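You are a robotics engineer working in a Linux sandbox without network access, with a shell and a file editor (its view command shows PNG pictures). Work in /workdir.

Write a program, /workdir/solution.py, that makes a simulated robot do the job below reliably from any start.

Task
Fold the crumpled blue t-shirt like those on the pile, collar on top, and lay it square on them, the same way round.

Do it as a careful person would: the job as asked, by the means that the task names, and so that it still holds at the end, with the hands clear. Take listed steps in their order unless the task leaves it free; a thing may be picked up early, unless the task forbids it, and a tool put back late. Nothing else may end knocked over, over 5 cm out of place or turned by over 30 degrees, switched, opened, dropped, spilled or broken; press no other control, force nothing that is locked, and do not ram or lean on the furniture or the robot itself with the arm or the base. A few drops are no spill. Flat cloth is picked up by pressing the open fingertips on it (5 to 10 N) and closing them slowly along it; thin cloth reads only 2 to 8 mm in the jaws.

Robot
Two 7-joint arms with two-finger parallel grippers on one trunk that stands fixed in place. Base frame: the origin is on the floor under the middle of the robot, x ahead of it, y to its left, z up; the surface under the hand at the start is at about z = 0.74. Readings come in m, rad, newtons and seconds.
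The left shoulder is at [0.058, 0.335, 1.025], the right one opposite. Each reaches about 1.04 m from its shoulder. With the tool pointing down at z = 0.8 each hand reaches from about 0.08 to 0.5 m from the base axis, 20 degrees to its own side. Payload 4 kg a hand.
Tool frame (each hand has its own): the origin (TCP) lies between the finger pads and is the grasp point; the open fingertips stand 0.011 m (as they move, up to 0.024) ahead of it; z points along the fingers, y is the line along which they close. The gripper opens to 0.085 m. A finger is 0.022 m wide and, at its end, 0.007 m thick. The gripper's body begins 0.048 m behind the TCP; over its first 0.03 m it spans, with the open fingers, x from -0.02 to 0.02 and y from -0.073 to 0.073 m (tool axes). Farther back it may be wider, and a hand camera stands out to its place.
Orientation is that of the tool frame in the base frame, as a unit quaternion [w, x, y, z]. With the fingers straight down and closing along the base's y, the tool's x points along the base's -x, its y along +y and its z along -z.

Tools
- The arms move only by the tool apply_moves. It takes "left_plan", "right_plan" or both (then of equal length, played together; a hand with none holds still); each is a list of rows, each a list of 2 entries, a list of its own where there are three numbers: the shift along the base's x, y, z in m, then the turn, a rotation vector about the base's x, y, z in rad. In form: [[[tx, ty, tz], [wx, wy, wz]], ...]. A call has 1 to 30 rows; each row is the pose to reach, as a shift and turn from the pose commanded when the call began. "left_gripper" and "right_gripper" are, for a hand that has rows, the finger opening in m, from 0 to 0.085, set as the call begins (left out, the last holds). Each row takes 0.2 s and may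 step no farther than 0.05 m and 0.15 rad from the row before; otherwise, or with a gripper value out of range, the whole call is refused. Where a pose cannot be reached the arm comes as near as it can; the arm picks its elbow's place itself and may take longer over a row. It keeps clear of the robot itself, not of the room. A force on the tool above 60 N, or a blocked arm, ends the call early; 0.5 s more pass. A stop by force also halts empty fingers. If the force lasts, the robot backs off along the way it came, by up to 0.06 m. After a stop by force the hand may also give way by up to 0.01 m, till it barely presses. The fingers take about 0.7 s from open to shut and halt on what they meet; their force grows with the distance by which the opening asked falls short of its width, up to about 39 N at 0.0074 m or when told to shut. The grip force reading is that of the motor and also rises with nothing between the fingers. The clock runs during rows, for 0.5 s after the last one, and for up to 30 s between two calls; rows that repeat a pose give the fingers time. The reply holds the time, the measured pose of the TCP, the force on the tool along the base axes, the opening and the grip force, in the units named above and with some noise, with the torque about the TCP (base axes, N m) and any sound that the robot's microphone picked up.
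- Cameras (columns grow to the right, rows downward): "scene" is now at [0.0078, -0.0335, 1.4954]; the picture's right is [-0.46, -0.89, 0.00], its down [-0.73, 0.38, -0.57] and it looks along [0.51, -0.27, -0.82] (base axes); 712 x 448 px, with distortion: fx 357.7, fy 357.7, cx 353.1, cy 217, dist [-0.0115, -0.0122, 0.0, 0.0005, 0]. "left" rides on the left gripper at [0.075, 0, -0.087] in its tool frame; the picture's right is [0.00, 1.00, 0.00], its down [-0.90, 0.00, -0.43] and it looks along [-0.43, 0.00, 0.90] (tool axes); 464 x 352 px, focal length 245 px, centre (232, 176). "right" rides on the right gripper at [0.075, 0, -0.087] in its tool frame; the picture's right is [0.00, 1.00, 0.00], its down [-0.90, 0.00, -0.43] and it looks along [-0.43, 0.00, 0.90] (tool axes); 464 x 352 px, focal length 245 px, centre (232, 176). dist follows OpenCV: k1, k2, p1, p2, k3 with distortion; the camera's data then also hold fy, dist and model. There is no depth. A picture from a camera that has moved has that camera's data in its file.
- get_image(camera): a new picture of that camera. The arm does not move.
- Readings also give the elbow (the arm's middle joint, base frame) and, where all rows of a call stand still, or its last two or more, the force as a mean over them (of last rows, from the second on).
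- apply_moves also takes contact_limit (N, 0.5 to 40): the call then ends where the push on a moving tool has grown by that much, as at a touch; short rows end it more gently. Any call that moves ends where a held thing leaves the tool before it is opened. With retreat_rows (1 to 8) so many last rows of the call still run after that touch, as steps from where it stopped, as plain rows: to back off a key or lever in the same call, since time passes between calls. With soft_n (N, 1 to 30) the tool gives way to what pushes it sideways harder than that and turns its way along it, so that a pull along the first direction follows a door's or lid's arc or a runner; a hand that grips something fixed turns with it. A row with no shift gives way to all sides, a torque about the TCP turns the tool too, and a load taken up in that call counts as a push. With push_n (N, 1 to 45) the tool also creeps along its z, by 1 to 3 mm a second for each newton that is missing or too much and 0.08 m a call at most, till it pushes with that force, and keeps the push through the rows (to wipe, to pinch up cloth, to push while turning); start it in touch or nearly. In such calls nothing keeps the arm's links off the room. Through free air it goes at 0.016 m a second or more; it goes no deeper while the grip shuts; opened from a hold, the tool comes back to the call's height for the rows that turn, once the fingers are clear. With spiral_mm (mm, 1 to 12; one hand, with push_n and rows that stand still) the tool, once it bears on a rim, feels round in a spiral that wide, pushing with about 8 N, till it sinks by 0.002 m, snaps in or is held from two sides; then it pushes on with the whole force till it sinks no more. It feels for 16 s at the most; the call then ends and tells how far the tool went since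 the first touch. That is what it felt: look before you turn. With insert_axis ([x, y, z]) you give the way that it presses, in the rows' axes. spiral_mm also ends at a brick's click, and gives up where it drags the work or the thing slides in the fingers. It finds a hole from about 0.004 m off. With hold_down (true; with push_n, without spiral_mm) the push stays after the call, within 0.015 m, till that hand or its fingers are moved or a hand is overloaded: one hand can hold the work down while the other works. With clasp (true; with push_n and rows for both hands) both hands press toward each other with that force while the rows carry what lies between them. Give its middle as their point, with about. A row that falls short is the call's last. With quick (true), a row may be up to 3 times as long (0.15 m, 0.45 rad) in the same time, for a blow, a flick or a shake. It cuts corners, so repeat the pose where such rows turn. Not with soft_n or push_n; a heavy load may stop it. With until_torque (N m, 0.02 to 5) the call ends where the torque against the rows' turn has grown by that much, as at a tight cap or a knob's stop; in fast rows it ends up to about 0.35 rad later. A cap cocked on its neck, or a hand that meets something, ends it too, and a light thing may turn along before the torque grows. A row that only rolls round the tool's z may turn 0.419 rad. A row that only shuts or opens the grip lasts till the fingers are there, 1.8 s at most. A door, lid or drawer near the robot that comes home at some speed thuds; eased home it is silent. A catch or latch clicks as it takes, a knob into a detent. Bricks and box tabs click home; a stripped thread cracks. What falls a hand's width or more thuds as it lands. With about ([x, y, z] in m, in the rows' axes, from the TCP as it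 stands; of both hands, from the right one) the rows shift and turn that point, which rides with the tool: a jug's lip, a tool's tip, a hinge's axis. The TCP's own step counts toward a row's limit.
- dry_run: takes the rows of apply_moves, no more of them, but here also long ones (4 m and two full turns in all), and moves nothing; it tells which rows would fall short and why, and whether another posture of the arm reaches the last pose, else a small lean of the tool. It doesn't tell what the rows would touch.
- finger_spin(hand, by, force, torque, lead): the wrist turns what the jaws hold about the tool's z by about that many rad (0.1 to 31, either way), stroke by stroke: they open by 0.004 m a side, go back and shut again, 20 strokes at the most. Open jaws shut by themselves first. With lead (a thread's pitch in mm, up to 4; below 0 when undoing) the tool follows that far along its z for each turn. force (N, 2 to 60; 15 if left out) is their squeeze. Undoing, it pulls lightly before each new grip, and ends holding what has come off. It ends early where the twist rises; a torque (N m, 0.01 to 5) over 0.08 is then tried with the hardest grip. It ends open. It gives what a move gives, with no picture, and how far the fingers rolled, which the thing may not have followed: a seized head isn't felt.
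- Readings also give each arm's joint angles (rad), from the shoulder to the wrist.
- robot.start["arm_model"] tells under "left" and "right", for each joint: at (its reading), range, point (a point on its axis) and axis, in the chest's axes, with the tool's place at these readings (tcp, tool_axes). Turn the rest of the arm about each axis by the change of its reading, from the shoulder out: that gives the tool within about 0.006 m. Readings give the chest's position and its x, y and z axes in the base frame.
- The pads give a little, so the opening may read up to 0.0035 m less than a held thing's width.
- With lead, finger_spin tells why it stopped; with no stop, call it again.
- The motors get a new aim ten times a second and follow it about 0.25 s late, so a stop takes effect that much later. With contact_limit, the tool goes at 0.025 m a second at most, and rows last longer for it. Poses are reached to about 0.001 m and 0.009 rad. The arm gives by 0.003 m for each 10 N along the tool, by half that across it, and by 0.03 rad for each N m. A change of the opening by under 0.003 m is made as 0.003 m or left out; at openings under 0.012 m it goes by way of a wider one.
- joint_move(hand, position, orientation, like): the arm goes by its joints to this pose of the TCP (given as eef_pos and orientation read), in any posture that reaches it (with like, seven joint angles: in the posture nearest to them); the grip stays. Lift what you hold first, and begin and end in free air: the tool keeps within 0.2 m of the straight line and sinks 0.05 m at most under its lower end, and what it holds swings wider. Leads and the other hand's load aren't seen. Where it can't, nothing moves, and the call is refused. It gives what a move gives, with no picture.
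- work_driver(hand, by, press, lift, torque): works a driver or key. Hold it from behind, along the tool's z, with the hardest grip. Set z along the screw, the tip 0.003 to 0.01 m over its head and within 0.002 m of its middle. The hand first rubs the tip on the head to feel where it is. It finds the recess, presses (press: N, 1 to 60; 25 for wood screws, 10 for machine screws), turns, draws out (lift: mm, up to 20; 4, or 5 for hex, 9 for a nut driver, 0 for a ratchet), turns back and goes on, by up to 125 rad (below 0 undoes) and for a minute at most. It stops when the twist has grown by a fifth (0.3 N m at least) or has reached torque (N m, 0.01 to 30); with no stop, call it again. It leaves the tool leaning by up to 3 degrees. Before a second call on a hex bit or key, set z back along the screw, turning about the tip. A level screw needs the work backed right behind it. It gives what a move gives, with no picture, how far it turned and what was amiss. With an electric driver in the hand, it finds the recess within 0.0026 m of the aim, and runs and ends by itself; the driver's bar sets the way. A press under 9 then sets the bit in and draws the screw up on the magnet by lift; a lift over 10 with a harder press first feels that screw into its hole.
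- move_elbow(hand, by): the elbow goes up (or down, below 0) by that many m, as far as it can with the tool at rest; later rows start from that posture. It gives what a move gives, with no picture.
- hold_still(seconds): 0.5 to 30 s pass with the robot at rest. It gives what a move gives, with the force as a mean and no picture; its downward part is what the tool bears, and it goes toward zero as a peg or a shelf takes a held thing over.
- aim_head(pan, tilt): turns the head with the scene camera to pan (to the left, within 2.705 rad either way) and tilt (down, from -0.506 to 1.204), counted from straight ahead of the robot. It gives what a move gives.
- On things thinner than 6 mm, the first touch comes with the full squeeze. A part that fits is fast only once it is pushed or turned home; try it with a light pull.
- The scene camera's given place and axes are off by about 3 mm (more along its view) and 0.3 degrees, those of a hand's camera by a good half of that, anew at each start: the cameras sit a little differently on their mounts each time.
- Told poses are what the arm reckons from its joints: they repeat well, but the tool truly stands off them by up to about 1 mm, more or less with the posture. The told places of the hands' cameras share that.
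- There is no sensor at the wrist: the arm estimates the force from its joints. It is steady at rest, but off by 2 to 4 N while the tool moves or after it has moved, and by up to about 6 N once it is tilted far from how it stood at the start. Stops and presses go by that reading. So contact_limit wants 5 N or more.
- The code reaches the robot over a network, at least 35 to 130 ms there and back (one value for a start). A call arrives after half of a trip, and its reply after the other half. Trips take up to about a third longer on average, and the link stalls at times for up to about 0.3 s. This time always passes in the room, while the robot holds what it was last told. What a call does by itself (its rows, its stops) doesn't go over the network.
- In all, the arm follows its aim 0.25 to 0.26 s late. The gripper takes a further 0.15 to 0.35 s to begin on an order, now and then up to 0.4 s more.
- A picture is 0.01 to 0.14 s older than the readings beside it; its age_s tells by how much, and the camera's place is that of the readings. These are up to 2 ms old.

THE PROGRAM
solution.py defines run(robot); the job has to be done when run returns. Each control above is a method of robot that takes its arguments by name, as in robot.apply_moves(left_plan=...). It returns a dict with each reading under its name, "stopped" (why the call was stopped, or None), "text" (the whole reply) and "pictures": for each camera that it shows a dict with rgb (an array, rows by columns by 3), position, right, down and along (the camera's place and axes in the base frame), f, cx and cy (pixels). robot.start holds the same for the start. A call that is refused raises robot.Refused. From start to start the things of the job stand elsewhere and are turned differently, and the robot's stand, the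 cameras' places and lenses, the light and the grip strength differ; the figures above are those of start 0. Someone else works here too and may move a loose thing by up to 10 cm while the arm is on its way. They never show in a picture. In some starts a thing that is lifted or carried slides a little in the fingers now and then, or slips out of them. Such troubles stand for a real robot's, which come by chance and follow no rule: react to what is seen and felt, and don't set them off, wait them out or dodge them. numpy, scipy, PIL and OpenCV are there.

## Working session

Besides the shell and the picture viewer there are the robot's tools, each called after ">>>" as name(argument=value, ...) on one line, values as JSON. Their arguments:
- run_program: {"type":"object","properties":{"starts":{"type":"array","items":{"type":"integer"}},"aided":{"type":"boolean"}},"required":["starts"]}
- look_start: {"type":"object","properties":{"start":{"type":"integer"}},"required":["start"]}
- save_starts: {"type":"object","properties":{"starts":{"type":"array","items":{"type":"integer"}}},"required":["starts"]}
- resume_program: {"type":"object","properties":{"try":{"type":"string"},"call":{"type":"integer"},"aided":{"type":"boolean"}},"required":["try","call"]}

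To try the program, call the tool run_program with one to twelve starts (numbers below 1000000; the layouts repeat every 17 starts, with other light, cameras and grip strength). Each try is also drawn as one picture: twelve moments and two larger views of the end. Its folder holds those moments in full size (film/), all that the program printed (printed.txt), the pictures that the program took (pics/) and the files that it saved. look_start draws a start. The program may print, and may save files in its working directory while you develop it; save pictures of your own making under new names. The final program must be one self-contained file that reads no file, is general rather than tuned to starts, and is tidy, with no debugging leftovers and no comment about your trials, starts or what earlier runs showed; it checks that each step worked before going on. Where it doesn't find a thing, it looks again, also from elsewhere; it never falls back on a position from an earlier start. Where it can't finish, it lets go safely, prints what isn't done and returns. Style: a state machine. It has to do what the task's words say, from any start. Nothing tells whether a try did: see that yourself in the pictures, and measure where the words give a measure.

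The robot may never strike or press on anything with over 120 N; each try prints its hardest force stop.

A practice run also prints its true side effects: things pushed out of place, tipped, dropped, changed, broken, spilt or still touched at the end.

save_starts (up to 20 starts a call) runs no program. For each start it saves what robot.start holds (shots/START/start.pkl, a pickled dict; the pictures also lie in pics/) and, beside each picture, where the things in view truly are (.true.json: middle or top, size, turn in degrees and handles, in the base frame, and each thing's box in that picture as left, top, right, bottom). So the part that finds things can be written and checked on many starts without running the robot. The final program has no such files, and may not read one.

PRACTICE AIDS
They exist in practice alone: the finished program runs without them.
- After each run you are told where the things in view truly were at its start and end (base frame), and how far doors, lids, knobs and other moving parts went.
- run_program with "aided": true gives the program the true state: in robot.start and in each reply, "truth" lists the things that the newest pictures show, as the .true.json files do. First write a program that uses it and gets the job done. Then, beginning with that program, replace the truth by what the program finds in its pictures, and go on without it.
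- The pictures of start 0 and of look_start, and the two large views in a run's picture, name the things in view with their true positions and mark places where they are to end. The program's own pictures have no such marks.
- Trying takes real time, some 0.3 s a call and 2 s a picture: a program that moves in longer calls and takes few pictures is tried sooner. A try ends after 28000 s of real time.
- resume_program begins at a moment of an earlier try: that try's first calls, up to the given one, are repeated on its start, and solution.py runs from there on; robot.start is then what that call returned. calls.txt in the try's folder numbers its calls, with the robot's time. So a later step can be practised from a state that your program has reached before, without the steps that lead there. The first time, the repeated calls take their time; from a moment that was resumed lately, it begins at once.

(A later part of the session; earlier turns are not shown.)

```bash
cd /workdir && cat src/7_stack.py dev/hooks.py dev/mock.py dev/mockall.sh dev/build.py dev/ed.py dev/util.py dev/vs.py dev/ps.py dev/pics.py
```

```text
    # ------------------------------------------------------------ states: stacking

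    def turn_over(self):
        """Lift the packet by its folded edge and lay it, face up, toward the robot."""
        arms, bench = self.arms, self.bench
        view = self.inspect(0.012, "packet")
        packet, pile = self.shirt.box(), bench.pile
        width, length = packet.size
        bite = V['bite']
        across = {"left": width / 2 - 0.04, "right": 0.04 - width / 2}
        corners = {hand: pile.out([-u, length / 2 + 0.03]) for hand, u in across.items()}
        if V['hands'] == 1 or any(x > arms.farthest(hand, y, 1.0) for hand, (x, y) in corners.items()):
            across = {nearer_hand(pile.origin): 0.0}
        self.pinch({hand: (packet.out([u, bite - length / 2]), packet.angle + SIDE[hand] * rad(V['ridge2']))
                    for hand, u in across.items()}, view, 0.012, 0.06)
        turn, level = wrap(pile.angle - packet.angle + np.pi), bench.pile_height
        hanging, near = length - bite, bite - pile.size[1] / 2
        arms.move({hand: [self.carried(hand, packet.out([u, bite - length / 2 + 0.01]), 0.04),
                          self.carried(hand, packet.out([u, 0.08]), 0.28),
                          self.carried(hand, packet.out([u, 0.15]), hanging + 0.1),
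                          self.carried(hand, pile.out([-u, near + hanging + 0.04]), level + hanging + 0.05, turn)]
                   for hand, u in across.items()}, steady=True)
        snap('scene', 'left')  #dbg
        paths = {hand: [self.carried(hand, pile.out([-u, near + hanging - 0.02]), level + hanging - 0.01)]
                 for hand, u in across.items()}
        for rest in np.linspace(hanging - 0.07, 0, 5):
            ahead, up = draped(rest, V['taut'])
            for hand, u in across.items():
                paths[hand].append(self.carried(hand, pile.out([-u, near + rest - ahead]), level + 0.015 + up))
        arms.move(paths, steady=True)
        snap('scene', *across)  #dbg
        self.let_go(list(across), -V['stroke'] * pile.ahead, 0.06)
        arms.park()
        return self.check

    def check(self):
        snap('scene'); self.bench.from_above('right', self.bench.pile); self.arms.park()  #dbg
        return None

    def withdraw(self):
        """Put down what is held, over the table's free part, and clear the hands."""
        arms = self.arms
        high = [hand for hand in arms.holding if arms.tips(hand)[2] > 0.15]
        if high:
            place = np.array([self.bench.near + 0.25, np.mean(self.bench.free_span())])
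            arms.move({hand: [arms.at(hand, place + [0, SIDE[hand] * 0.09], height, lean=rad(25))
                              for height in (max(arms.tips(hand)[2], 0.45), 0.14)] for hand in arms.holding}, 0.3)
        arms.grip(HANDS, 0.06)
        low = [hand for hand in HANDS if arms.tips(hand)[2] < 0.2]
        if low:
            arms.move({hand: [np.r_[arms.tips(hand) + [0, 0, 0.12], arms.pose[hand][YAW:]]] for hand in low})
        arms.park()


def run(robot):
    job = Job(robot)
    state = job.survey
    state = resume(job, state)  #dbg
    for _ in range(80):
        checkpoint(job, state)  #dbg
        try:
            state = state()
        except LookAgain as reason:
            print(f"{state.__name__}: {reason}")
            job.withdraw()
        except (Setback, robot.Refused) as reason:
            print(f"{state.__name__}: {reason}")
            log('SETBACK', reason); snap('scene'); setback()  #dbg
            job.withdraw()
            state = job.pick_up if job.bench.pile else job.survey
        if state is None:
            return

# ================= development hooks
import pickle, time, json, os, glob
V = dict(first=None, off=(0, 0), anyface=0, stretch=-0.005, inset=(0.018, 0.025), ridge=85, opening=0.035, cuff=0, along=0.2, hem=2, stroke=0.04, bite=0.035, hands=1, ridge2=85, taut=0.06)
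G = dict(n=0, k=0, setbacks=0, t0=time.time(), mock=False)
PILES = np.array([(.577,-.415),(.459,-.383),(.448,-.233),(.731,-.449),(.616,-.595),(.494,-.84),(.495,-.314),(.606,-.66),(.55,-.70),(.514,-.774),(.637,-.656),(.571,-.662),(.569,-.401),(.663,-.61),(.598,-.564),(.627,-.384),(.475,-.558)])
def fmt(a):
    if isinstance(a, Frame): return f"<{a.origin.round(3)} {np.degrees(a.angle):.1f} {np.round(getattr(a,'folds',getattr(a,'size',[])),3)}>"
    if isinstance(a, (str, Exception, dict)) or a is None: return str(a)
    return str(np.round(np.asarray(a, float), 4).tolist())
def log(*a):
    with open('log.txt', 'a') as f: f.write(' '.join(map(fmt, a)) + '\n')
def show(name, v, shapes=(), pts=()):
    if not G['mock']: cv2.imwrite(f"v{G['n']:03d}_{name}.png", draw(v, shapes, pts, 1)[..., ::-1])
def snap(*cams):
    if not G['mock']:
        for c in cams: G['job'].arms.picture(c)
def stop():
    G['job'].withdraw(); raise SystemExit
def setback():
    G['setbacks'] += 1
    if G['setbacks'] > V.get('setbacks', 2): stop()
def _call(self, control, **kw):
    t = time.time(); raw = getattr(self.robot, control)(**kw); r = self.now = {**self.now, **raw}; (control != 'get_image' and 'left_joint angles' not in raw) and log('NO JOINTS', control); G['n'] += 1
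    what = kw.get('camera') or ','.join(f"{k[0]}{len(v)}" for k, v in kw.items() if k.endswith('plan'))
    if control == 'get_image':
        tr = [x for x in (r.get('truth') or []) if 'work' in x['name']]
        log(f" #{G['n']} pic {what}", {k: tr[0][k] for k in ('centre', 'size', 'top_z', 'own_corners', 'neck') if k in tr[0]} if tr and what == 'scene' else '')
    else:
        log(f" #{G['n']} {control} {what} real {time.time()-t:.0f} t={r['time_s']}", *[f"| {self.tips(h).round(3)} F{r[h+'_force']} w{r[h+'_width']} e{r[h+'_elbow'][1]:.2f}" for h in HANDS], r.get('stopped') or '')
    return r
Arms.call = _call
def checkpoint(job, state):
    log('=====', state.__name__, 'call', G['n'], 'wall', time.time() - G['t0'])
    if G['mock']: G['state'] = state.__name__; return
    enc = lambda o: ('FRAME', type(o).__name__, o.__dict__) if isinstance(o, Frame) else o
    pickle.dump(dict(state=state.__name__, n=G['n'], V=V, start={k: job.arms.start[k] for k in ('arm_model', 'chest axes', 'chest position')},
                     parts=[{k: enc(v) for k, v in o.__dict__.items() if k not in ('arms', 'bench', 'robot', 'start', 'now')} for o in (job, job.bench, job.arms)]),
                open(f"s{G['n']:03d}_{state.__name__}.pkl", 'wb'))
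    if time.time() - G['t0'] > V.get('limit', 3000) or state.__name__ == V.get('until'): raise SystemExit
def resume(job, state):
    G['job'] = job; saved = G.get('saved')
    if saved:
        for o, d in zip((job, job.bench, job.arms), saved['parts']):
            for k, v in d.items():
                if isinstance(v, tuple) and v[0] == 'FRAME': f = object.__new__(globals()[v[1]]); f.__dict__.update(v[2]); v = f
                setattr(o, k, v)
        state = getattr(job, V.get('state', saved['state'])); G['n'] = saved['n']
    log('VARIANT', V)
    return state
_run = run
def run(robot):
    if not G['mock']:
        for f in sorted(glob.glob('/workdir/queue/*.json')):
            try: os.rename(f, f + '.taken')
            except OSError: continue
            V.update(json.load(open(f + '.taken'))); break
        else:
            if QUEUE: V.update(QUEUE[int(abs(robot.start['left_eef_pos'][0]) * 1e4) % len(QUEUE)])
        if robot.start['time_s'] > 1:
            G['saved'] = pickle.load(open(V['from'], 'rb'))
            for k, v in G['saved']['start'].items(): robot.start[k] = v
    try: _run(robot)
    except SystemExit: pass
    except Exception:
        import traceback; log(traceback.format_exc()); print(traceback.format_exc()[-150:])
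    log('END wall', time.time() - G['t0'])
"""Kinematic mock with an ideal drawn cloth: checks code paths, reach, walls and arm-arm clearance."""
import sys, os; sys.path.insert(0,'/workdir/dev'); D='/tmp/mock'+os.environ.get('M',''); os.makedirs(D,exist_ok=True); os.chdir(D)
from util import start as load_start
from kin import Arm
exec(compile(open('/workdir/solution.py').read(),'/workdir/solution.py','exec'))
TABLES=[(.344,.546),(.194,.594),(.2,.711),(.398,.495),(.359,.354),(.254,.15),(.251,.651),(.392,.252),(.302,.207),(.239,.198),(.398,.294),(.302,.309),(.242,.561),(.392,.3),(.338,.351),(.401,.6),(.191,.396)]
class Mock:
    class Refused(Exception): pass
    def __init__(s,i):
        s.start=load_start(i); s.x0,s.yl=TABLES[i]; s.pile=Box(PILES[i],rad([8,-8,0][i%3]),(0.28,0.345))
        s.A={h:Arm(s.start,h) for h in HANDS}; s.q={h:s.A[h].q0 for h in HANDS}; s.w={h:0.085 for h in HANDS}; s.t=0; s.head=(0,0.93); s.worst={}; s.hist=[]
    def note(s,kind,v,info):
        k=(G['state'],kind)
        if v>s.worst.get(k,(0,))[0]: s.worst[k]=(round(float(v),3),G['n']+1,info)
    def rep(s):
        r=dict(s.start); r['time_s']=round(s.t,1); r['stopped']=None
        for h in HANDS:
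            p,R,P,_=s.A[h].fk(s.q[h]); r[h+'_eef_pos']=p.round(4).tolist(); r[h+'_orientation']=Rotation.from_matrix(R).as_quat(scalar_first=True); r[h+'_joint angles']=s.q[h]; r[h+'_width']=s.w[h]; r[h+'_elbow']=P[3]
        return r
    def balls(s,h):
        p,R,P,_=s.A[h].fk(s.q[h]); T=lambda *v:p+R@v; g=s.w[h]/2
        L=[(P[1],P[3],.047),(P[3],P[5],.045),(P[5],T(0,0,-.09),.042),(T(.075,-.03,-.105),T(.075,.03,-.105),.022)]+[(T(0,k*(g+.012),-.06),T(0,k*g,.01),.018) for k in(1,-1)]
        return np.vstack([np.c_[np.linspace(a,b,12),np.full(12,r)] for a,b,r in L])
    def check(s):
        a,b=B=[s.balls(h) for h in HANDS]; d=np.linalg.norm(a[:,None,:3]-b[None,:,:3],axis=2)-a[:,None,3]-b[None,:,3]
        s.note('ARMS<3cm',0.03-d.min(),[int(k)//12 for k in np.unravel_index(d.argmin(),d.shape)])
        for h,x in zip(HANDS,B):
            s.note('WALL<5cm',(s.yl-1.22+0.05+x[:,3]-x[:,1]).max(),x[(x[:,1]-x[:,3]).argmin()].round(2)); s.note('BACK',(x[:,0]+x[:,3]-s.x0-0.69).max(),h)
            m=x[12:48]; s.note('LOW',(0.79+m[:,3]-m[:,2]).max(),h); s.note('HEAD',(0.13+x[:,3]-np.linalg.norm(x[:,:3]-[0,0,1.48],axis=1)).max(),h)
    def joint_move(s,hand,like,**k):
        for q in np.linspace(s.q[hand],like,8): s.q[hand]=q; s.check()
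        s.t+=3.6; return s.rep()
    def move_elbow(s,hand,by):
        A=s.A[hand]; q=s.q[hand]; p,R,P,ax=A.fk(q); s.hist.append(G['state'][:6]+hand[0])
        for _ in range(80):
            _,_,P,ax=A.fk(q); n=np.linalg.svd(np.r_[np.cross(ax,p-P).T,ax.T])[2][-1]
            c=max((A.ik(q+k*0.05*n,p,R)[0] for k in(1,-1)),key=lambda c:A.fk(c)[2][3,2])
            if A.fk(c)[2][3,2]<=P[3,2]: break
            q=c
        s.q[hand]=q; s.t+=1.5; return s.rep()
    def aim_head(s,pan,tilt): s.head=(pan,tilt); return s.rep()
    def hold_still(s,seconds): s.t+=seconds; return s.rep()
    def apply_moves(s,**k):
        H=[h for h in HANDS if h+'_plan' in k]; base={h:s.A[h].fk(s.q[h])[:2] for h in H}; n=len(k[H[0]+'_plan']); assert n<=30; m=3 if k.get('quick') else 1
        for h in H:
            if h+'_gripper' in k: s.t+=2.5*(n==1); s.w[h]=max(k[h+'_gripper'],0.004)
            P=np.array([[[0]*3]*2]+k[h+'_plan']); R=Rotation.from_rotvec(P[:,1])
            if not(np.linalg.norm(np.diff(P[:,0],axis=0),axis=1).max()<0.05*m and (R[1:]*R[:-1].inv()).magnitude().max()<0.15*m): raise s.Refused('step')
        for i in range(n):
            for h in H:
                t,w=k[h+'_plan'][i]; p=base[h][0]+t; q,e=s.A[h].ik(s.q[h],p,Rotation.from_rotvec(w).as_matrix()@base[h][1])
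                s.note('ERR',e-0.003,(h,p.round(2),q.round(2))); s.note('FAST',abs(q-s.q[h]).max()-0.9,(h,p.round(2),q.round(2))); s.q[h]=q
                if V.get('trace')==(G['state'],h): P=s.A[h].fk(q)[2]; print(G['n']+1,p.round(2),q.round(2),'elbow',P[3].round(2),'wrist',P[5].round(2),round(np.degrees(swivel(P))))
            s.check(); [s.note('WOUND',abs(s.q[h][::2]).max()-2.7,(h,s.q[h].round(2))) for h in H]
        s.t+=n*0.2+0.6; return s.rep()
    def get_image(s,camera):
        c=dict(s.start['pictures'][camera]); job=G['job']; st=G['state']
        if camera=='scene':
            R=Rotation.from_euler('ZY',s.head).as_matrix(); c.update(position=np.array([0.02,-0.03,1.495]),along=R[:,0],right=-R[:,1],down=-R[:,2])
        else:
            p,R,_,_=s.A[camera].fk(s.q[camera]); c.update(position=p+R@[.075,0,-.087],right=R[:,1],down=R@unit([-.9,0,-.43]),along=R@unit([-.43,0,.9]))
        im=np.full(c['rgb'].shape,(110,105,100),np.uint8); blue=(60,80,115)
        def poly(P,z,col): cv2.fillPoly(im,[np.round(8*project(c,np.c_[P,np.zeros(len(P))+TABLE+z])).astype(np.int32)],col,shift=3)
        def badge(f,z): poly(f.origin+0.05*direction(np.arange(0,6.28,.3)).T,z,(220,190,60)); poly(Box(f.out([0,-.08]),f.angle,(.18,.02)).corners(),z,(220,220,220))
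        def shirt(sh,z=0.003):
            P=np.vstack([np.linspace(a,b,30) for a,b in zip(OUTLINE,np.roll(OUTLINE,-1,0))]); poly(sh.out(np.clip(P,sh.folds[[0,2]],[sh.folds[1],1])),z,blue)
        poly(Box([s.x0+.35,s.yl-.6],0,(1.2,.7)).corners(),0,(170,140,90)); poly(s.pile.corners(),0.03,blue); badge(Frame(s.pile.out([0,-.02]),s.pile.angle),0.039)
        T={h:job.arms.tips(h) for h in job.arms.holding}
        if st in('survey','pick_up'): poly([s.x0+.17,s.yl-.58]+0.11*direction(np.arange(0,6.28,.3)).T,0.01,blue)
        elif st=='take_lowest':
            t=max(T.values(),key=lambda t:t[2]); L=([0.33+0.1*(len(str(s.x0))%3)]+[0.62]*V.get('extra',0)+[0.75]*9)[job.regrasps]; m=np.zeros(im.shape[:2],np.uint8)
            for z in np.arange(t[2]-L+0.02,t[2],0.01): draw_ball(m,c,np.r_[t[:2]+[0.02,-0.02],z+TABLE],0.02)
            im[m>0]=blue
        elif st=='spread':
            way=1 if s.yl>0.37 else -1; a=way*rad(139.5); shirt(Shirt(T[HANDS[way>0]][:2]+[0.04,0]-Frame([0,0],a).out(HEM*[-way,1]),a))
        elif st=='take_hem': shirt(Shirt([max(0.84,s.x0+0.545)-0.5,np.mean(job.bench.free_span())],0))
        elif st=='lay_by_hem': shirt(Shirt([max(0.3,s.x0-0.01)+LENGTH+0.02,np.mean(job.bench.free_span())],np.pi))
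        elif st!='check': shirt(job.shirt)
        c['rgb']=im; r=s.rep(); r['pictures']={camera:c}; return r
G['mock']=True; V.update(eval(sys.argv[1]))
for i in map(int,sys.argv[2:]):
    if os.path.exists('log.txt'): os.remove('log.txt')
    G.update(n=0,setbacks=0); m=Mock(i); run(m); print('START',i,'time',round(m.t),'last',G['state'],*m.hist)
    for k,v in m.worst.items():
        if v[0]>0.006: print('    ',*k,*v)
cd /workdir; python dev/build.py dev >/dev/null; (python dev/mock.py "$1" $(seq 0 16) > /tmp/a.txt 2>&1 & M=2 python dev/mock.py "$2" $(seq 0 16) > /tmp/b.txt 2>&1; wait); cat /tmp/a.txt; echo; cat /tmp/b.txt
"""build.py dev '[{variant}, ...]' | final"""
import glob, sys, json, os, shutil
src = ''.join(open(f).read() for f in sorted(glob.glob('/workdir/src/*.py')))
if sys.argv[1] == 'final':
    src = ''.join(l for l in src.splitlines(True) if not l.rstrip().endswith('#dbg'))
else:
    q = eval(sys.argv[2]) if len(sys.argv) > 2 else []
    shutil.rmtree('/workdir/queue', ignore_errors=True); os.makedirs('/workdir/queue')
    for i, v in enumerate(q): json.dump(v, open(f'/workdir/queue/{i:02d}.json', 'w'))
    src += open('/workdir/dev/draw.py').read() + open('/workdir/dev/hooks.py').read() + f'QUEUE = {q!r}\n'
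compile(src, 'solution.py', 'exec'); open('/workdir/solution.py', 'w').write(src); print(len(src.splitlines()), 'lines')
def sub(f,*pairs):
    import glob
    f=glob.glob('/workdir/src/'+f+'*')[0] if len(f)==1 else f
    s=open(f).read()
    for a,b in zip(pairs[::2],pairs[1::2]):
        assert a in s,(f,a); s=s.replace(a,b)
    open(f,'w').write(s)
import numpy as np, cv2, pickle, json
def project(cam, P):
    P=np.asarray(P,float); d=P-np.asarray(cam['position'])
    z=d@np.asarray(cam['along']); z=np.where(z>1e-3,z,np.nan)
    x=d@np.asarray(cam['right'])/z; y=d@np.asarray(cam['down'])/z
    if cam.get('dist') is not None:
        k1,k2,p1,p2,k3=cam['dist']; r2=x*x+y*y
        r2=np.where(r2<2.5,r2,np.nan)
        s=1+k1*r2+k2*r2**2+k3*r2**3
        x,y=x*s+2*p1*x*y+p2*(r2+2*x*x), y*s+p1*(r2+2*y*y)+2*p2*x*y
    return np.stack([cam['f']*x+cam['cx'],cam.get('fy',cam['f'])*y+cam['cy']],-1)
def top(cam,z=0.74,res=0.003,x0=1.25,y0=0.9,x1=0.0,y1=-1.2):
    xs=np.arange(x0,x1,-res); ys=np.arange(y0,y1,-res)
    X,Y=np.meshgrid(xs,ys,indexing='ij')
    uv=np.nan_to_num(project(cam,np.stack([X,Y,X*0+z],-1)),nan=-10).astype(np.float32)
    return cv2.remap(cam['rgb'],uv[...,0],uv[...,1],cv2.INTER_LINEAR)
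def grid(im,res=0.003,x0=1.25,y0=0.9):
    im=im.copy()
    for x in np.arange(0,1.3,0.1):
        r=int(round((x0-x)/res)); 
        for y in np.arange(-1.2,1.0,0.1):
            c=int(round((y0-y)/res)); cv2.circle(im,(c,r),1,(255,0,0),-1)
        cv2.putText(im,f'{x:.1f}',(0,r),0,0.4,(255,255,0),1)
    for y in np.arange(-1.2,1.0,0.2):
        c=int(round((y0-y)/res)); cv2.putText(im,f'{y:.1f}',(c-10,12),0,0.4,(255,255,0),1)
    return im
def start(i): return pickle.load(open(f'/workdir/shots/{i}/start.pkl','rb'))
def loadpic(p):
    p=p.replace('.png','')
    c=json.load(open(p+'.json')); c={k:(np.array(v) if isinstance(v,list) else v) for k,v in c.items()}
    c['rgb']=cv2.imread(p+'.png')[...,::-1].copy(); return c
def save(p,im): cv2.imwrite(p,im[...,::-1] if im.ndim==3 else im)
def sheet(ims,n):
    h=max(i.shape[0] for i in ims); w=max(i.shape[1] for i in ims)
    ims=[np.pad(i if i.ndim==3 else np.dstack([i]*3),((0,h-i.shape[0]),(0,w-i.shape[1]),(0,0))) for i in ims]
    while len(ims)%n: ims.append(ims[0]*0)
    return np.vstack([np.hstack(ims[k:k+n]) for k in range(0,len(ims),n)])
def tv(cam,x0,x1,y0,y1,res=0.0015,z=0.743,g=True):
    im=top(cam,z,res,x1,y1,x0,y0).copy()
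    if g:
        for x in np.arange(np.ceil(x0*10),x1*10)/10:
            for y in np.arange(np.ceil(y0*10),y1*10)/10:
                cv2.circle(im,(int(round((y1-y)/res)),int(round((x1-x)/res))),1,(255,0,0),-1)
                cv2.putText(im,f'{y:.1f}',(int((y1-y)/res)-10,10),0,0.35,(255,255,0),1)
            cv2.putText(im,f'{x:.1f}',(0,int((x1-x)/res)+4),0,0.35,(255,255,0),1)
    return im
"""vs.py RUNPREFIX name [k] : sheet of the k-th v*_name.png of every start"""
import sys; sys.path.insert(0,'/workdir/dev')
from pics import *
def runs(p): return sorted(glob.glob(f'/workdir/runs/{p}_start*'),key=lambda d:int(d.split('start')[-1]))
if __name__=='__main__':
    ims=[]
    for d in runs(sys.argv[1]):
        fs=sorted(glob.glob(f'{d}/v*_{sys.argv[2]}.png'))
        fs=fs if len(sys.argv)<4 else fs[int(sys.argv[3]):][:1]
        ims+=[rd(f,1,d.split('start')[-1]+' '+f.split('/')[-1][:4]) for f in fs]
    save('/tmp/s.png',sheet(ims,3)); print(len(ims),ims[0].shape)
"""ps.py RUNPREFIX state camera k [scale] [cols] [starts..]: k-th picture of that camera in the first such state of each start"""
import sys; sys.path.insert(0,'/workdir/dev')
from vs import *
a=sys.argv; ims=[]
for d in runs(a[1]):
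    if a[7:] and d.split('start')[-1] not in a[7:]: continue
    I=[x for x in index(d.split('/')[-1]) if x[1]==a[2]]
    if not I: continue
    I=[x for x in I if x[2]==I[0][2] and x[3] in a[3].split(',')]
    I=I if a[4]=='all' else [I[int(k)] for k in a[4].split(',') if int(k)<len(I)]
    ims+=[rd(x[4],float(a[5]) if a[5:] else 0.75,d.split('start')[-1]+f' #{x[0]} {x[3]}') for x in I]
save('/tmp/s.png',sheet(ims,int(a[6]) if a[6:] else 3)); print(len(ims))
"""helpers: map call numbers to picture files"""
import re, glob, cv2, numpy as np, sys
sys.path.insert(0,'/workdir/dev')
from util import *
def index(run):
    """list of (call, state, camera, path) for get_image calls"""
    d=f'/workdir/runs/{run}'; out=[]; st=None; k=0
    for l in open(d+'/log.txt'):
        if l.startswith('====='): st=l.split()[1]; k+=1
        m=re.match(r' #(\d+) pic (\w+)',l)
        if m: out.append([int(m[1]),st,k,m[2]])
    files=[f for f in sorted(glob.glob(d+'/pics/*.png'))]
    files=files[len(files)-len(out):]
    return [o+[f] for o,f in zip(out,files)]
def lab(im,t):
    im=np.ascontiguousarray(im); cv2.putText(im,t,(3,14),0,0.5,(0,0,0),3); cv2.putText(im,t,(3,14),0,0.5,(255,255,0),1); return im
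def rd(f,s=1.0,t=None):
    im=cv2.imread(f)[...,::-1]
    if s!=1: im=cv2.resize(im,None,fx=s,fy=s,interpolation=cv2.INTER_AREA)
    return lab(im,t) if t else im
```

```bash
cd /workdir && cp -r src src_v2 && cat dev/kin.py && grep -h -B2 -A1 -E "apply_moves (l2,r2|l2|r2) " runs/010_start12/log.txt runs/010_start0/log.txt | cut -c1-230 | head -80
```

```text
import numpy as np
from scipy.spatial.transform import Rotation as Rot
def rodr(a,t):
    K=np.array([[0,-a[2],a[1]],[a[2],0,-a[0]],[-a[1],a[0],0]]); return np.eye(3)+np.sin(t)*K+(1-np.cos(t))*K@K
class Arm:
    def __init__(s,start,h):
        m=start['arm_model'][h]; C=np.array(start['chest axes']).T; c=np.array(start['chest position'])
        s.q0=np.array(m['at']); s.lim=np.array(m['range']); s.P=np.array(m['point'])@C.T+c; s.A=np.array(m['axis'])@C.T
        s.A/=np.linalg.norm(s.A,axis=1)[:,None]
        s.tcp=C@np.array(m['tcp'])+c; s.R=C@np.array(m['tool_axes']).T
    def fk(s,q):
        R=np.eye(3); t=np.zeros(3); P=[];A=[]
        for i in range(7):
            P.append(R@s.P[i]+t); A.append(R@s.A[i])
            Ri=rodr(s.A[i],q[i]-s.q0[i]); t=t+R@(s.P[i]-Ri@s.P[i]); R=R@Ri
        return R@s.tcp+t,R@s.R,np.array(P),np.array(A)
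    def ik(s,q,p,R,it=30):
        q=np.array(q,float)
        for _ in range(it):
            x,Rx,P,A=s.fk(q); e=np.r_[p-x,0.3*Rot.from_matrix(R@Rx.T).as_rotvec()]
            if np.linalg.norm(e)<3e-4: break
            J=np.r_[np.cross(A,x-P).T,0.3*A.T]; free=np.ones(7)
            for _ in range(3):
                Jf=J*free; dq=Jf.T@np.linalg.solve(Jf@Jf.T+4e-4*np.eye(6),e)
                bad=((q<=s.lim[:,0]+1e-6)&(dq<0))|((q>=s.lim[:,1]-1e-6)&(dq>0))
                if not bad.any(): break
                free[bad]=0
            q=np.clip(q+dq*min(1,0.3/max(1e-9,abs(dq).max())),*s.lim.T)
        return q,np.linalg.norm(e)
    def follow(s,q,poses,n=20):
        worst=0
        for p1,R1 in poses:
            p0,R0,_,_=s.fk(q); R0=Rot.from_matrix(R0); w=(R1*R0.inv()).as_rotvec()
            for i in range(1,n+1):
                q,e=s.ik(q,p0+(np.array(p1)-p0)*i/n,(Rot.from_rotvec(w*i/n)*R0).as_matrix()); worst=max(worst,e)
        return q,worst
 #21 pic scene {'centre': [0.542, 0.016, 1.257], 'top_z': 1.481, 'own_corners': [[0.467, -0.001, 1.157], [0.539, 0.018, 1.447], [0.519, 0.017, 1.324], [0.496, 0.002, 0.933]], 'neck': [0.617, -0.003, 1.19]}
   hangs 41.9 0.1325 -0.0119
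 #22 apply_moves l2 real 29 t=43.1 | [0.54  0.043 0.742] F[3.7, -2.1, -4.4] w0.0126 e0.40 | [ 0.5   -0.117  0.15 ] F[3.6, -2.5, -0.7] w0.0851 e-0.37 
 #23 pic scene {'centre': [0.542, 0.014, 1.299], 'top_z': 1.522, 'own_corners': [[0.466, -0.002, 1.2], [0.539, 0.019, 1.491], [0.52, 0.014, 1.366], [0.495, 0.003, 0.977]], 'neck': [0.617, -0.008, 1.234]}
--
 #49 pic left 
 #50 apply_moves l3 real 35 t=82.3 | [0.399 0.355 0.003] F[-0.1, -2.0, -0.6] w0.05 e0.46 | [ 0.801 -0.198  0.109] F[1.4, -1.7, -2.6] w0.0015 e-0.29 
 #51 apply_moves l2 real 19 t=83.2 | [0.399 0.355 0.001] F[0.5, -2.7, 8.3] w0.0507 e0.45 | [ 0.8   -0.198  0.11 ] F[1.5, -1.8, -2.7] w0.0015 e-0.29 
 #52 apply_moves l1 real 102 t=88.8 | [0.4   0.355 0.004] F[0.8, -1.2, 6.4] w0.0056 e0.46 | [ 0.8   -0.198  0.11 ] F[1.6, -2.5, -1.5] w0.0015 e-0.29 
--
 #68 pic scene {'centre': [0.651, 0.175, 0.746], 'top_z': 0.773, 'own_corners': [[0.33, -0.047, 0.742], [0.337, 0.427, 0.747], [0.849, 0.508, 0.759], [0.792, -0.154, 0.749]], 'neck': [0.662, 0.188, 0.746]}
 #69 apply_moves l3,r3 real 8 t=113.0 | [0.362 0.401 0.003] F[2.2, -1.6, 4.0] w0.0355 e0.40 | [ 0.359 -0.027  0.004] F[0.9, 0.0, 7.2] w0.0348 e-0.16 
 #70 apply_moves l2,r2 real 18 t=114.0 | [0.362 0.401 0.003] F[1.5, -1.1, 6.5] w0.0355 e0.41 | [ 0.359 -0.027  0.004] F[1.0, 0.2, 6.8] w0.0348 e-0.16 
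 #71 apply_moves l1,r1 real 49 t=116.1 | [0.364 0.401 0.004] F[0.6, -2.9, 7.2] w0.0033 e0.41 | [ 0.358 -0.027  0.005] F[-0.5, -0.7, 7.3] w0.0019 e-0.16 
--
 #93 pic scene {'centre': [0.646, 0.147, 0.748], 'top_z': 0.779, 'own_corners': [[0.79, -0.056, 0.746], [0.838, 0.361, 0.748], [0.489, 0.395, 0.76], [0.515, -0.128, 0.75]], 'neck': [0.362, 0.174, 0.742]}
 #94 apply_moves l3,r3 real 8 t=147.6 | [0.866 0.346 0.009] F[0.3, -0.5, 0.1] w0.0352 e0.35 | [ 0.829 -0.072  0.012] F[3.4, -2.9, 3.9] w0.0352 e-0.18 
 #95 apply_moves l2,r2 real 11 t=148.6 | [0.868 0.346 0.008] F[-1.1, -2.3, 4.1] w0.0352 e0.35 | [ 0.829 -0.072  0.012] F[1.1, -2.7, 5.0] w0.0352 e-0.18 
 #96 apply_moves l1,r1 real 90 t=154.1 | [0.87  0.345 0.009] F[-0.2, -1.8, 5.2] w0.0041 e0.35 | [ 0.831 -0.069  0.013] F[1.6, 1.9, 5.9] w0.0067 e-0.18 
--
 #112 pic right 
 #113 pic scene {'centre': [0.645, 0.144, 0.748], 'top_z': 0.806, 'own_corners': [[0.798, -0.012, 0.762], [0.816, 0.235, 0.77], [0.49, 0.396, 0.76], [0.515, -0.128, 0.75]], 'neck': [0.362, 0.174, 0.742]}
 #114 apply_moves r2 real 5 t=172.1 | [0.558 0.329 0.62 ] F[0.7, -0.1, -0.7] w0.0296 e0.34 | [ 0.53  -0.118  0.005] F[1.6, -0.6, 4.0] w0.0352 e-0.23 
 #115 apply_moves r2 real 11 t=173.1 | [0.558 0.329 0.62 ] F[0.5, -0.2, -0.7] w0.0296 e0.34 | [ 0.53  -0.118  0.005] F[2.4, -0.6, 5.5] w0.0352 e-0.23 
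 #116 apply_moves r1 real 31 t=175.4 | [0.558 0.329 0.62 ] F[0.5, 0.0, -0.5] w0.0296 e0.34 | [ 0.53  -0.118  0.006] F[1.1, -1.7, 5.1] w0.0033 e-0.23 
--
 #130 pic scene {'centre': [0.643, 0.185, 0.749], 'top_z': 0.806, 'own_corners': [[0.777, 0.017, 0.772], [0.816, 0.235, 0.77], [0.49, 0.396, 0.76], [0.522, 0.233, 0.752]], 'neck': [0.362, 0.178, 0.742]}
 #131 apply_moves l3,r3 real 8 t=191.0 | [0.905 0.267 0.011] F[0.1, -2.5, 4.4] w0.0503 e0.33 | [0.849 0.008 0.012] F[0.0, -2.1, 1.9] w0.0507 e-0.19 
 #132 apply_moves l2,r2 real 12 t=191.9 | [0.905 0.267 0.01 ] F[-1.9, -2.7, 6.7] w0.0503 e0.33 | [0.85  0.009 0.011] F[-0.5, -1.8, 4.5] w0.0511 e-0.19 
 #133 apply_moves l1,r1 real 65 t=197.5 | [0.907 0.265 0.012] F[-1.9, -2.1, 8.7] w0.0044 e0.32 | [0.852 0.013 0.014] F[0.1, -1.0, 10.2] w0.0063 e-0.19 
--
 #151 pic scene {'centre': [0.532, 0.212, 0.753], 'top_z': 0.811, 'own_corners': [[0.477, 0.07, 0.76], [0.48, 0.298, 0.759], [0.453, 0.408, 0.76], [0.507, 0.236, 0.751]], 'neck': [0.351, 0.168, 0.742]}
 #152 apply_moves l3,r3 real 10 t=214.8 | [0.634 0.365 0.011] F[0.9, -3.1, 0.7] w0.0599 e0.33 | [0.641 0.083 0.012] F[2.1, -1.0, 1.8] w0.0607 e-0.14 
 #153 apply_moves l2,r2 real 12 t=215.7 | [0.634 0.366 0.006] F[1.5, -1.5, 1.8] w0.0599 e0.33 | [0.641 0.083 0.009] F[1.8, -2.1, 2.6] w0.0611 e-0.14 
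 #154 apply_moves l1,r1 real 52 t=219.0 | [0.635 0.365 0.006] F[-1.0, -1.6, 7.8] w0.0067 e0.33 | [0.643 0.085 0.014] F[2.1, -0.9, 8.2] w0.0092 e-0.14 
--
 #21 pic scene {'centre': [0.55, 0.03, 1.287], 'top_z': 1.468, 'own_corners': [[0.544, 0.058, 0.977], [0.547, 0.003, 1.414], [0.528, -0.04, 1.285], [0.535, -0.028, 1.079]], 'neck': [0.595, -0.027, 1.204]}
   hangs 42.9 0.24 0.0576
 #22 apply_moves l2 real 27 t=43.9 | [0.54  0.046 0.635] F[-2.6, -0.4, 2.7] w0.0116 e0.39 | [ 0.5   -0.112  0.149] F[1.1, 3.8, -4.1] w0.0852 e-0.37 
 #23 pic scene {'centre': [0.546, 0.047, 1.22], 'top_z': 1.408, 'own_corners': [[0.53, 0.115, 0.917], [0.546, 0.006, 1.34], [0.517, -0.025, 1.209], [0.524, 0.009, 1.007]], 'neck': [0.59, -0.003, 1.13]}
--
 #56 pic right 
 #57 apply_moves r3 real 20 t=89.3 | [0.843 0.487 0.11 ] F[0.5, -0.8, 0.6] w0.0029 e0.46 | [0.493 0.037 0.003] F[-0.6, -0.4, 0.2] w0.0501 e-0.18 
 #58 apply_moves r2 real 14 t=90.3 | [0.842 0.487 0.111] F[0.4, -0.9, 0.7] w0.0029 e0.46 | [0.493 0.038 0.001] F[-1.7, -1.3, 6.1] w0.0504 e-0.17 
 #59 apply_moves r1 real 107 t=95.8 | [0.843 0.487 0.111] F[0.4, -0.8, 0.7] w0.0029 e0.46 | [0.494 0.038 0.004] F[1.3, -1.5, 6.3] w0.0044 e-0.18 
--
 #75 pic scene {'centre': [0.769, 0.159, 0.748], 'top_z': 0.787, 'own_corners': [[0.42, -0.06, 0.742], [0.488, 0.413, 0.753], [0.836, 0.422, 0.755], [0.883, -0.172, 0.75]], 'neck': [0.825, 0.187, 0.76]}
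 #76 apply_moves l3,r3 real 9 t=119.0 | [0.518 0.392 0.004] F[0.4, 1.0, 5.7] w0.0348 e0.35 | [ 0.453 -0.035  0.004] F[0.7, 0.4, 2.6] w0.0352 e-0.19 
 #77 apply_moves l2,r2 real 19 t=120.0 | [0.518 0.392 0.003] F[0.4, 1.2, 6.3] w0.0352 e0.35 | [ 0.453 -0.035  0.003] F[-0.2, 0.7, 5.7] w0.0352 e-0.19 
 #78 apply_moves l1,r1 real 107 t=125.5 | [0.519 0.392 0.004] F[-0.1, 0.8, 6.9] w0.0023 e0.36 | [ 0.453 -0.034  0.005] F[-1.3, 1.3, 7.8] w0.0032 e-0.19 
--
 #100 pic scene {'centre': [0.668, 0.174, 0.747], 'top_z': 0.786, 'own_corners': [[0.886, -0.057, 0.749], [0.869, 0.399, 0.746], [0.476, 0.421, 0.76], [0.532, -0.103, 0.744]], 'neck': [0.376, 0.171, 0.742]}
 #101 apply_moves l3,r3 real 8 t=156.3 | [0.908 0.386 0.009] F[-0.2, 0.4, 5.6] w0.0352 e0.36 | [ 0.915 -0.035  0.011] F[0.3, 0.9, 1.1] w0.0352 e-0.22 
 #102 apply_moves l2,r2 real 11 t=157.3 | [0.909 0.386 0.008] F[-0.5, -0.1, 7.7] w0.0356 e0.36 | [ 0.917 -0.034  0.011] F[-2.2, 0.2, 3.9] w0.0356 e-0.22 
 #103 apply_moves l1,r1 real 27 t=159.0 | [0.909 0.385 0.009] F[1.2, -0.3, 7.2] w0.0029 e0.36 | [ 0.92  -0.03   0.012] F[-4.4, 2.3, 5.7] w0.004 e-0.21 
--
 #121 pic scene {'centre': [0.675, 0.168, 0.748], 'top_z': 0.795, 'own_corners': [[0.878, 0.087, 0.762], [0.84, 0.267, 0.77], [0.499, 0.408, 0.763], [0.538, -0.104, 0.744]], 'neck': [0.382, 0.172, 0.742]}
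 #122 apply_moves l3,r3 real 7 t=179.6 | [0.542 0.411 0.005] F[-1.0, -0.3, 5.2] w0.0348 e0.37 | [ 0.568 -0.088  0.004] F[0.0, -1.2, 0.9] w0.0348 e-0.21 
 #123 apply_moves l2,r2 real 13 t=180.6 | [0.542 0.411 0.005] F[-0.9, 0.0, 6.1] w0.0348 e0.37 | [ 0.568 -0.088  0.003] F[-1.6, -2.0, 6.0] w0.0348 e-0.21 
 #124 apply_moves l1,r1 real 85 t=186.1 | [0.542 0.41  0.006] F[-0.5, -0.3, 5.5] w0.0044 e0.38 | [ 0.57  -0.088  0.005] F[0.3, -1.3, 7.0] w0.0029 e-0.21 
--
 #145 pic left 
 #146 pic scene {'centre': [0.673, 0.164, 0.752], 'top_z': 0.801, 'own_corners': [[0.876, 0.087, 0.76], [0.82, 0.256, 0.754], [0.513, 0.098, 0.763], [0.534, 0.21, 0.761]], 'neck': [0.389, 0.179, 0.742]}
 #147 apply_moves l2 real 1 t=212.3 | [0.934 0.185 0.028] F[-0.1, -0.6, 2.7] w0.0504 e0.28 | [ 0.558 -0.329  0.619] F[0.2, -1.0, -3.9] w0.0348 e-0.33 
 #148 apply_moves l2 real 5 t=213.3 | [0.936 0.186 0.025] F[0.2, -0.9, 2.6] w0.0504 e0.28 | [ 0.558 -0.329  0.619] F[0.2, -0.9, -4.0] w0.0348 e-0.33 
 #149 apply_moves l1 real 7 t=214.8 | [0.936 0.186 0.025] F[0.3, -0.9, 2.6] w0.0 e0.28 | [ 0.558 -0.329  0.619] F[0.3, -1.1, -4.0] w0.0348 e-0.33 
--
 #156 pic left 
 #157 pic scene {'centre': [0.673, 0.164, 0.752], 'top_z': 0.801, 'own_corners': [[0.876, 0.087, 0.76], [0.82, 0.256, 0.754], [0.513, 0.098, 0.763], [0.534, 0.21, 0.761]], 'neck': [0.389, 0.179, 0.742]}
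 #158 apply_moves l2 real 1 t=225.2 | [0.935 0.185 0.03 ] F[0.4, -0.2, 3.3] w0.0501 e0.28 | [ 0.558 -0.329  0.619] F[0.4, -0.9, -3.6] w0.0601 e-0.33 
 #159 apply_moves l2 real 1 t=226.2 | [0.936 0.186 0.029] F[-0.2, -1.0, 2.6] w0.0501 e0.28 | [ 0.558 -0.329  0.619] F[0.7, -0.9, -3.9] w0.0601 e-0.33 
 #160 apply_moves l1 real 4 t=227.6 | [0.936 0.186 0.028] F[-0.2, -1.0, 2.7] w0.0 e0.28 | [ 0.558 -0.329  0.619] F[0.5, -0.8, -3.7] w0.0601 e-0.33 
--
 #167 pic left 
 #168 pic scene {'centre': [0.673, 0.164, 0.752], 'top_z': 0.801, 'own_corners': [[0.876, 0.087, 0.76], [0.82, 0.256, 0.754], [0.513, 0.098, 0.763], [0.534, 0.21, 0.761]], 'neck': [0.389, 0.179, 0.742]}
 #169 apply_moves l2 real 1 t=238.3 | [0.935 0.185 0.032] F[0.1, -1.0, 2.5] w0.0501 e0.28 | [ 0.558 -0.329  0.619] F[0.2, -1.8, -2.6] w0.0601 e-0.33 
 #170 apply_moves l2 real 1 t=239.2 | [0.936 0.185 0.03 ] F[-0.2, -0.8, 3.3] w0.0501 e0.28 | [ 0.558 -0.329  0.619] F[0.0, -1.8, -2.6] w0.0601 e-0.33 
 #171 apply_moves l1 real 1 t=240.6 | [0.936 0.185 0.03 ] F[-0.2, -0.8, 3.4] w0.0 e0.28 | [ 0.558 -0.329  0.619] F[0.2, -1.8, -2.7] w0.0601 e-0.33 
--
 #178 pic left 
```

```bash
cd /workdir && grep -E "^ #(14[0-9]|15[0-9]) " runs/010_start0/log.txt | cut -c1-150; grep -E "^(14[3-9]) " runs/010_start0/calls.txt | cut -c1-400; head -c 1500 runs/010_start0/calls.txt
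```

```text
 #140 pic right 
 #141 apply_moves r4 real 13 t=204.5 | [0.559 0.328 0.619] F[0.2, -0.2, 3.5] w0.0352 e0.34 | [0.541 0.259 0.14 ] F[2.0, 1.2, -0.9] w0.0348 e-0.06 
 #142 joint_move  real 3 t=208.2 | [0.559 0.328 0.619] F[-0.5, -0.5, 2.0] w0.0352 e0.34 | [ 0.558 -0.329  0.619] F[2.1, 0.2, -4.2] w0.0348 e-0.33 
 #143 pic scene {'centre': [0.673, 0.164, 0.752], 'top_z': 0.801, 'own_corners': [[0.876, 0.087, 0.76], [0.82, 0.256, 0.754], [0.513, 0.098, 0.763], [
 #144 apply_moves l9 real 2 t=211.0 | [0.929 0.184 0.086] F[0.0, 0.0, -0.9] w0.0504 e0.27 | [ 0.558 -0.329  0.619] F[1.0, -1.0, -3.8] w0.0348 e-0.33 
 #145 pic left 
 #146 pic scene {'centre': [0.673, 0.164, 0.752], 'top_z': 0.801, 'own_corners': [[0.876, 0.087, 0.76], [0.82, 0.256, 0.754], [0.513, 0.098, 0.763], [
 #147 apply_moves l2 real 1 t=212.3 | [0.934 0.185 0.028] F[-0.1, -0.6, 2.7] w0.0504 e0.28 | [ 0.558 -0.329  0.619] F[0.2, -1.0, -3.9] w0.0348 e-0.33 
 #148 apply_moves l2 real 5 t=213.3 | [0.936 0.186 0.025] F[0.2, -0.9, 2.6] w0.0504 e0.28 | [ 0.558 -0.329  0.619] F[0.2, -0.9, -4.0] w0.0348 e-0.33 
 #149 apply_moves l1 real 7 t=214.8 | [0.936 0.186 0.025] F[0.3, -0.9, 2.6] w0.0 e0.28 | [ 0.558 -0.329  0.619] F[0.3, -1.1, -4.0] w0.0348 e-0.33 
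 #150 pic left 
 #151 apply_moves l1,r1 real 8 t=216.4 | [0.936 0.186 0.024] F[-0.7, 0.3, 2.2] w0.0601 e0.27 | [ 0.558 -0.329  0.619] F[0.4, -0.9, -3.9] w0.0601 e-0.3
 #152 apply_moves l3 real 3 t=217.6 | [0.935 0.185 0.143] F[0.5, 0.5, 0.7] w0.0601 e0.28 | [ 0.558 -0.329  0.619] F[1.0, -1.4, -3.5] w0.0601 e-0.33 
 #153 joint_move  real 3 t=221.4 | [0.559 0.328 0.62 ] F[0.9, -0.4, 1.8] w0.0601 e0.33 | [ 0.558 -0.329  0.619] F[1.2, -1.0, -3.1] w0.0601 e-0.33 
 #154 pic scene {'centre': [0.673, 0.164, 0.752], 'top_z': 0.801, 'own_corners': [[0.876, 0.087, 0.76], [0.82, 0.256, 0.754], [0.513, 0.098, 0.763], [
 #155 apply_moves l9 real 2 t=224.1 | [0.928 0.184 0.082] F[-0.6, -0.3, -1.8] w0.0501 e0.28 | [ 0.558 -0.329  0.619] F[0.8, -1.7, -4.2] w0.0601 e-0.33
 #156 pic left 
 #157 pic scene {'centre': [0.673, 0.164, 0.752], 'top_z': 0.801, 'own_corners': [[0.876, 0.087, 0.76], [0.82, 0.256, 0.754], [0.513, 0.098, 0.763], [
 #158 apply_moves l2 real 1 t=225.2 | [0.935 0.185 0.03 ] F[0.4, -0.2, 3.3] w0.0501 e0.28 | [ 0.558 -0.329  0.619] F[0.4, -0.9, -3.6] w0.0601 e-0.33 
 #159 apply_moves l2 real 1 t=226.2 | [0.936 0.186 0.029] F[-0.2, -1.0, 2.6] w0.0501 e0.28 | [ 0.558 -0.329  0.619] F[0.7, -0.9, -3.9] w0.0601 e-0.33 
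143 208.2 s get_image
144 211.0 s apply_moves
145 211.1 s get_image
146 211.1 s get_image
147 212.3 s apply_moves
148 213.3 s apply_moves
149 214.8 s apply_moves
1 8.2 s joint_move
2 16.1 s joint_move
3 17.3 s aim_head
4 17.4 s get_image
5 18.9 s aim_head
6 18.9 s get_image
7 21.0 s apply_moves
8 22.0 s hold_still
9 22.1 s get_image
10 24.4 s apply_moves
11 25.4 s hold_still
12 25.5 s get_image
13 28.0 s joint_move
14 28.3 s get_image
15 30.9 s apply_moves
16 31.0 s get_image
17 32.4 s apply_moves
18 35.8 s apply_moves
19 37.8 s apply_moves
20 42.9 s apply_moves
21 42.9 s get_image
22 43.9 s apply_moves
23 43.9 s get_image
24 44.0 s get_image
25 44.1 s get_image
26 46.4 s apply_moves
27 51.9 s apply_moves
28 52.0 s get_image
29 52.0 s get_image
30 54.9 s apply_moves
31 56.6 s apply_moves
32 59.9 s apply_moves
33 59.9 s get_image
34 60.0 s get_image
35 60.1 s get_image
36 62.7 s apply_moves
37 65.2 s apply_moves
38 65.2 s get_image
39 65.3 s get_image
40 66.9 s apply_moves
41 66.9 s get_image
42 67.0 s get_image
43 69.0 s apply_moves
44 73.9 s apply_moves
45 74.0 s get_image
46 74.0 s get_image
47 79.2 s apply_moves
48 79.2 s get_image
49 83.0 s apply_moves
50 83.1 s get_image
51 84.8 s apply_moves
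52 84.8 s get_image
53 84.9 s get_image
54 86.2 s apply_moves
55 88.1 s apply_moves
56 88.1 s get_image
57 89.3 s apply_moves
58 90.3 s apply_moves
59 95.8 s apply_moves
60 95.8 s get_image
61 99.9 s apply_moves
62 99.9 s get_image
63 104.0 s apply_moves
64 105.3 s apply_moves
65 105.4 s get_image
66 105.4 s get_image
67 105.5 s get_image
68 106.8 s apply_moves
69 110.7 s joint_move
70 114.4 s joint_move
71 114.5 s get_image
72 117.7 s apply
```

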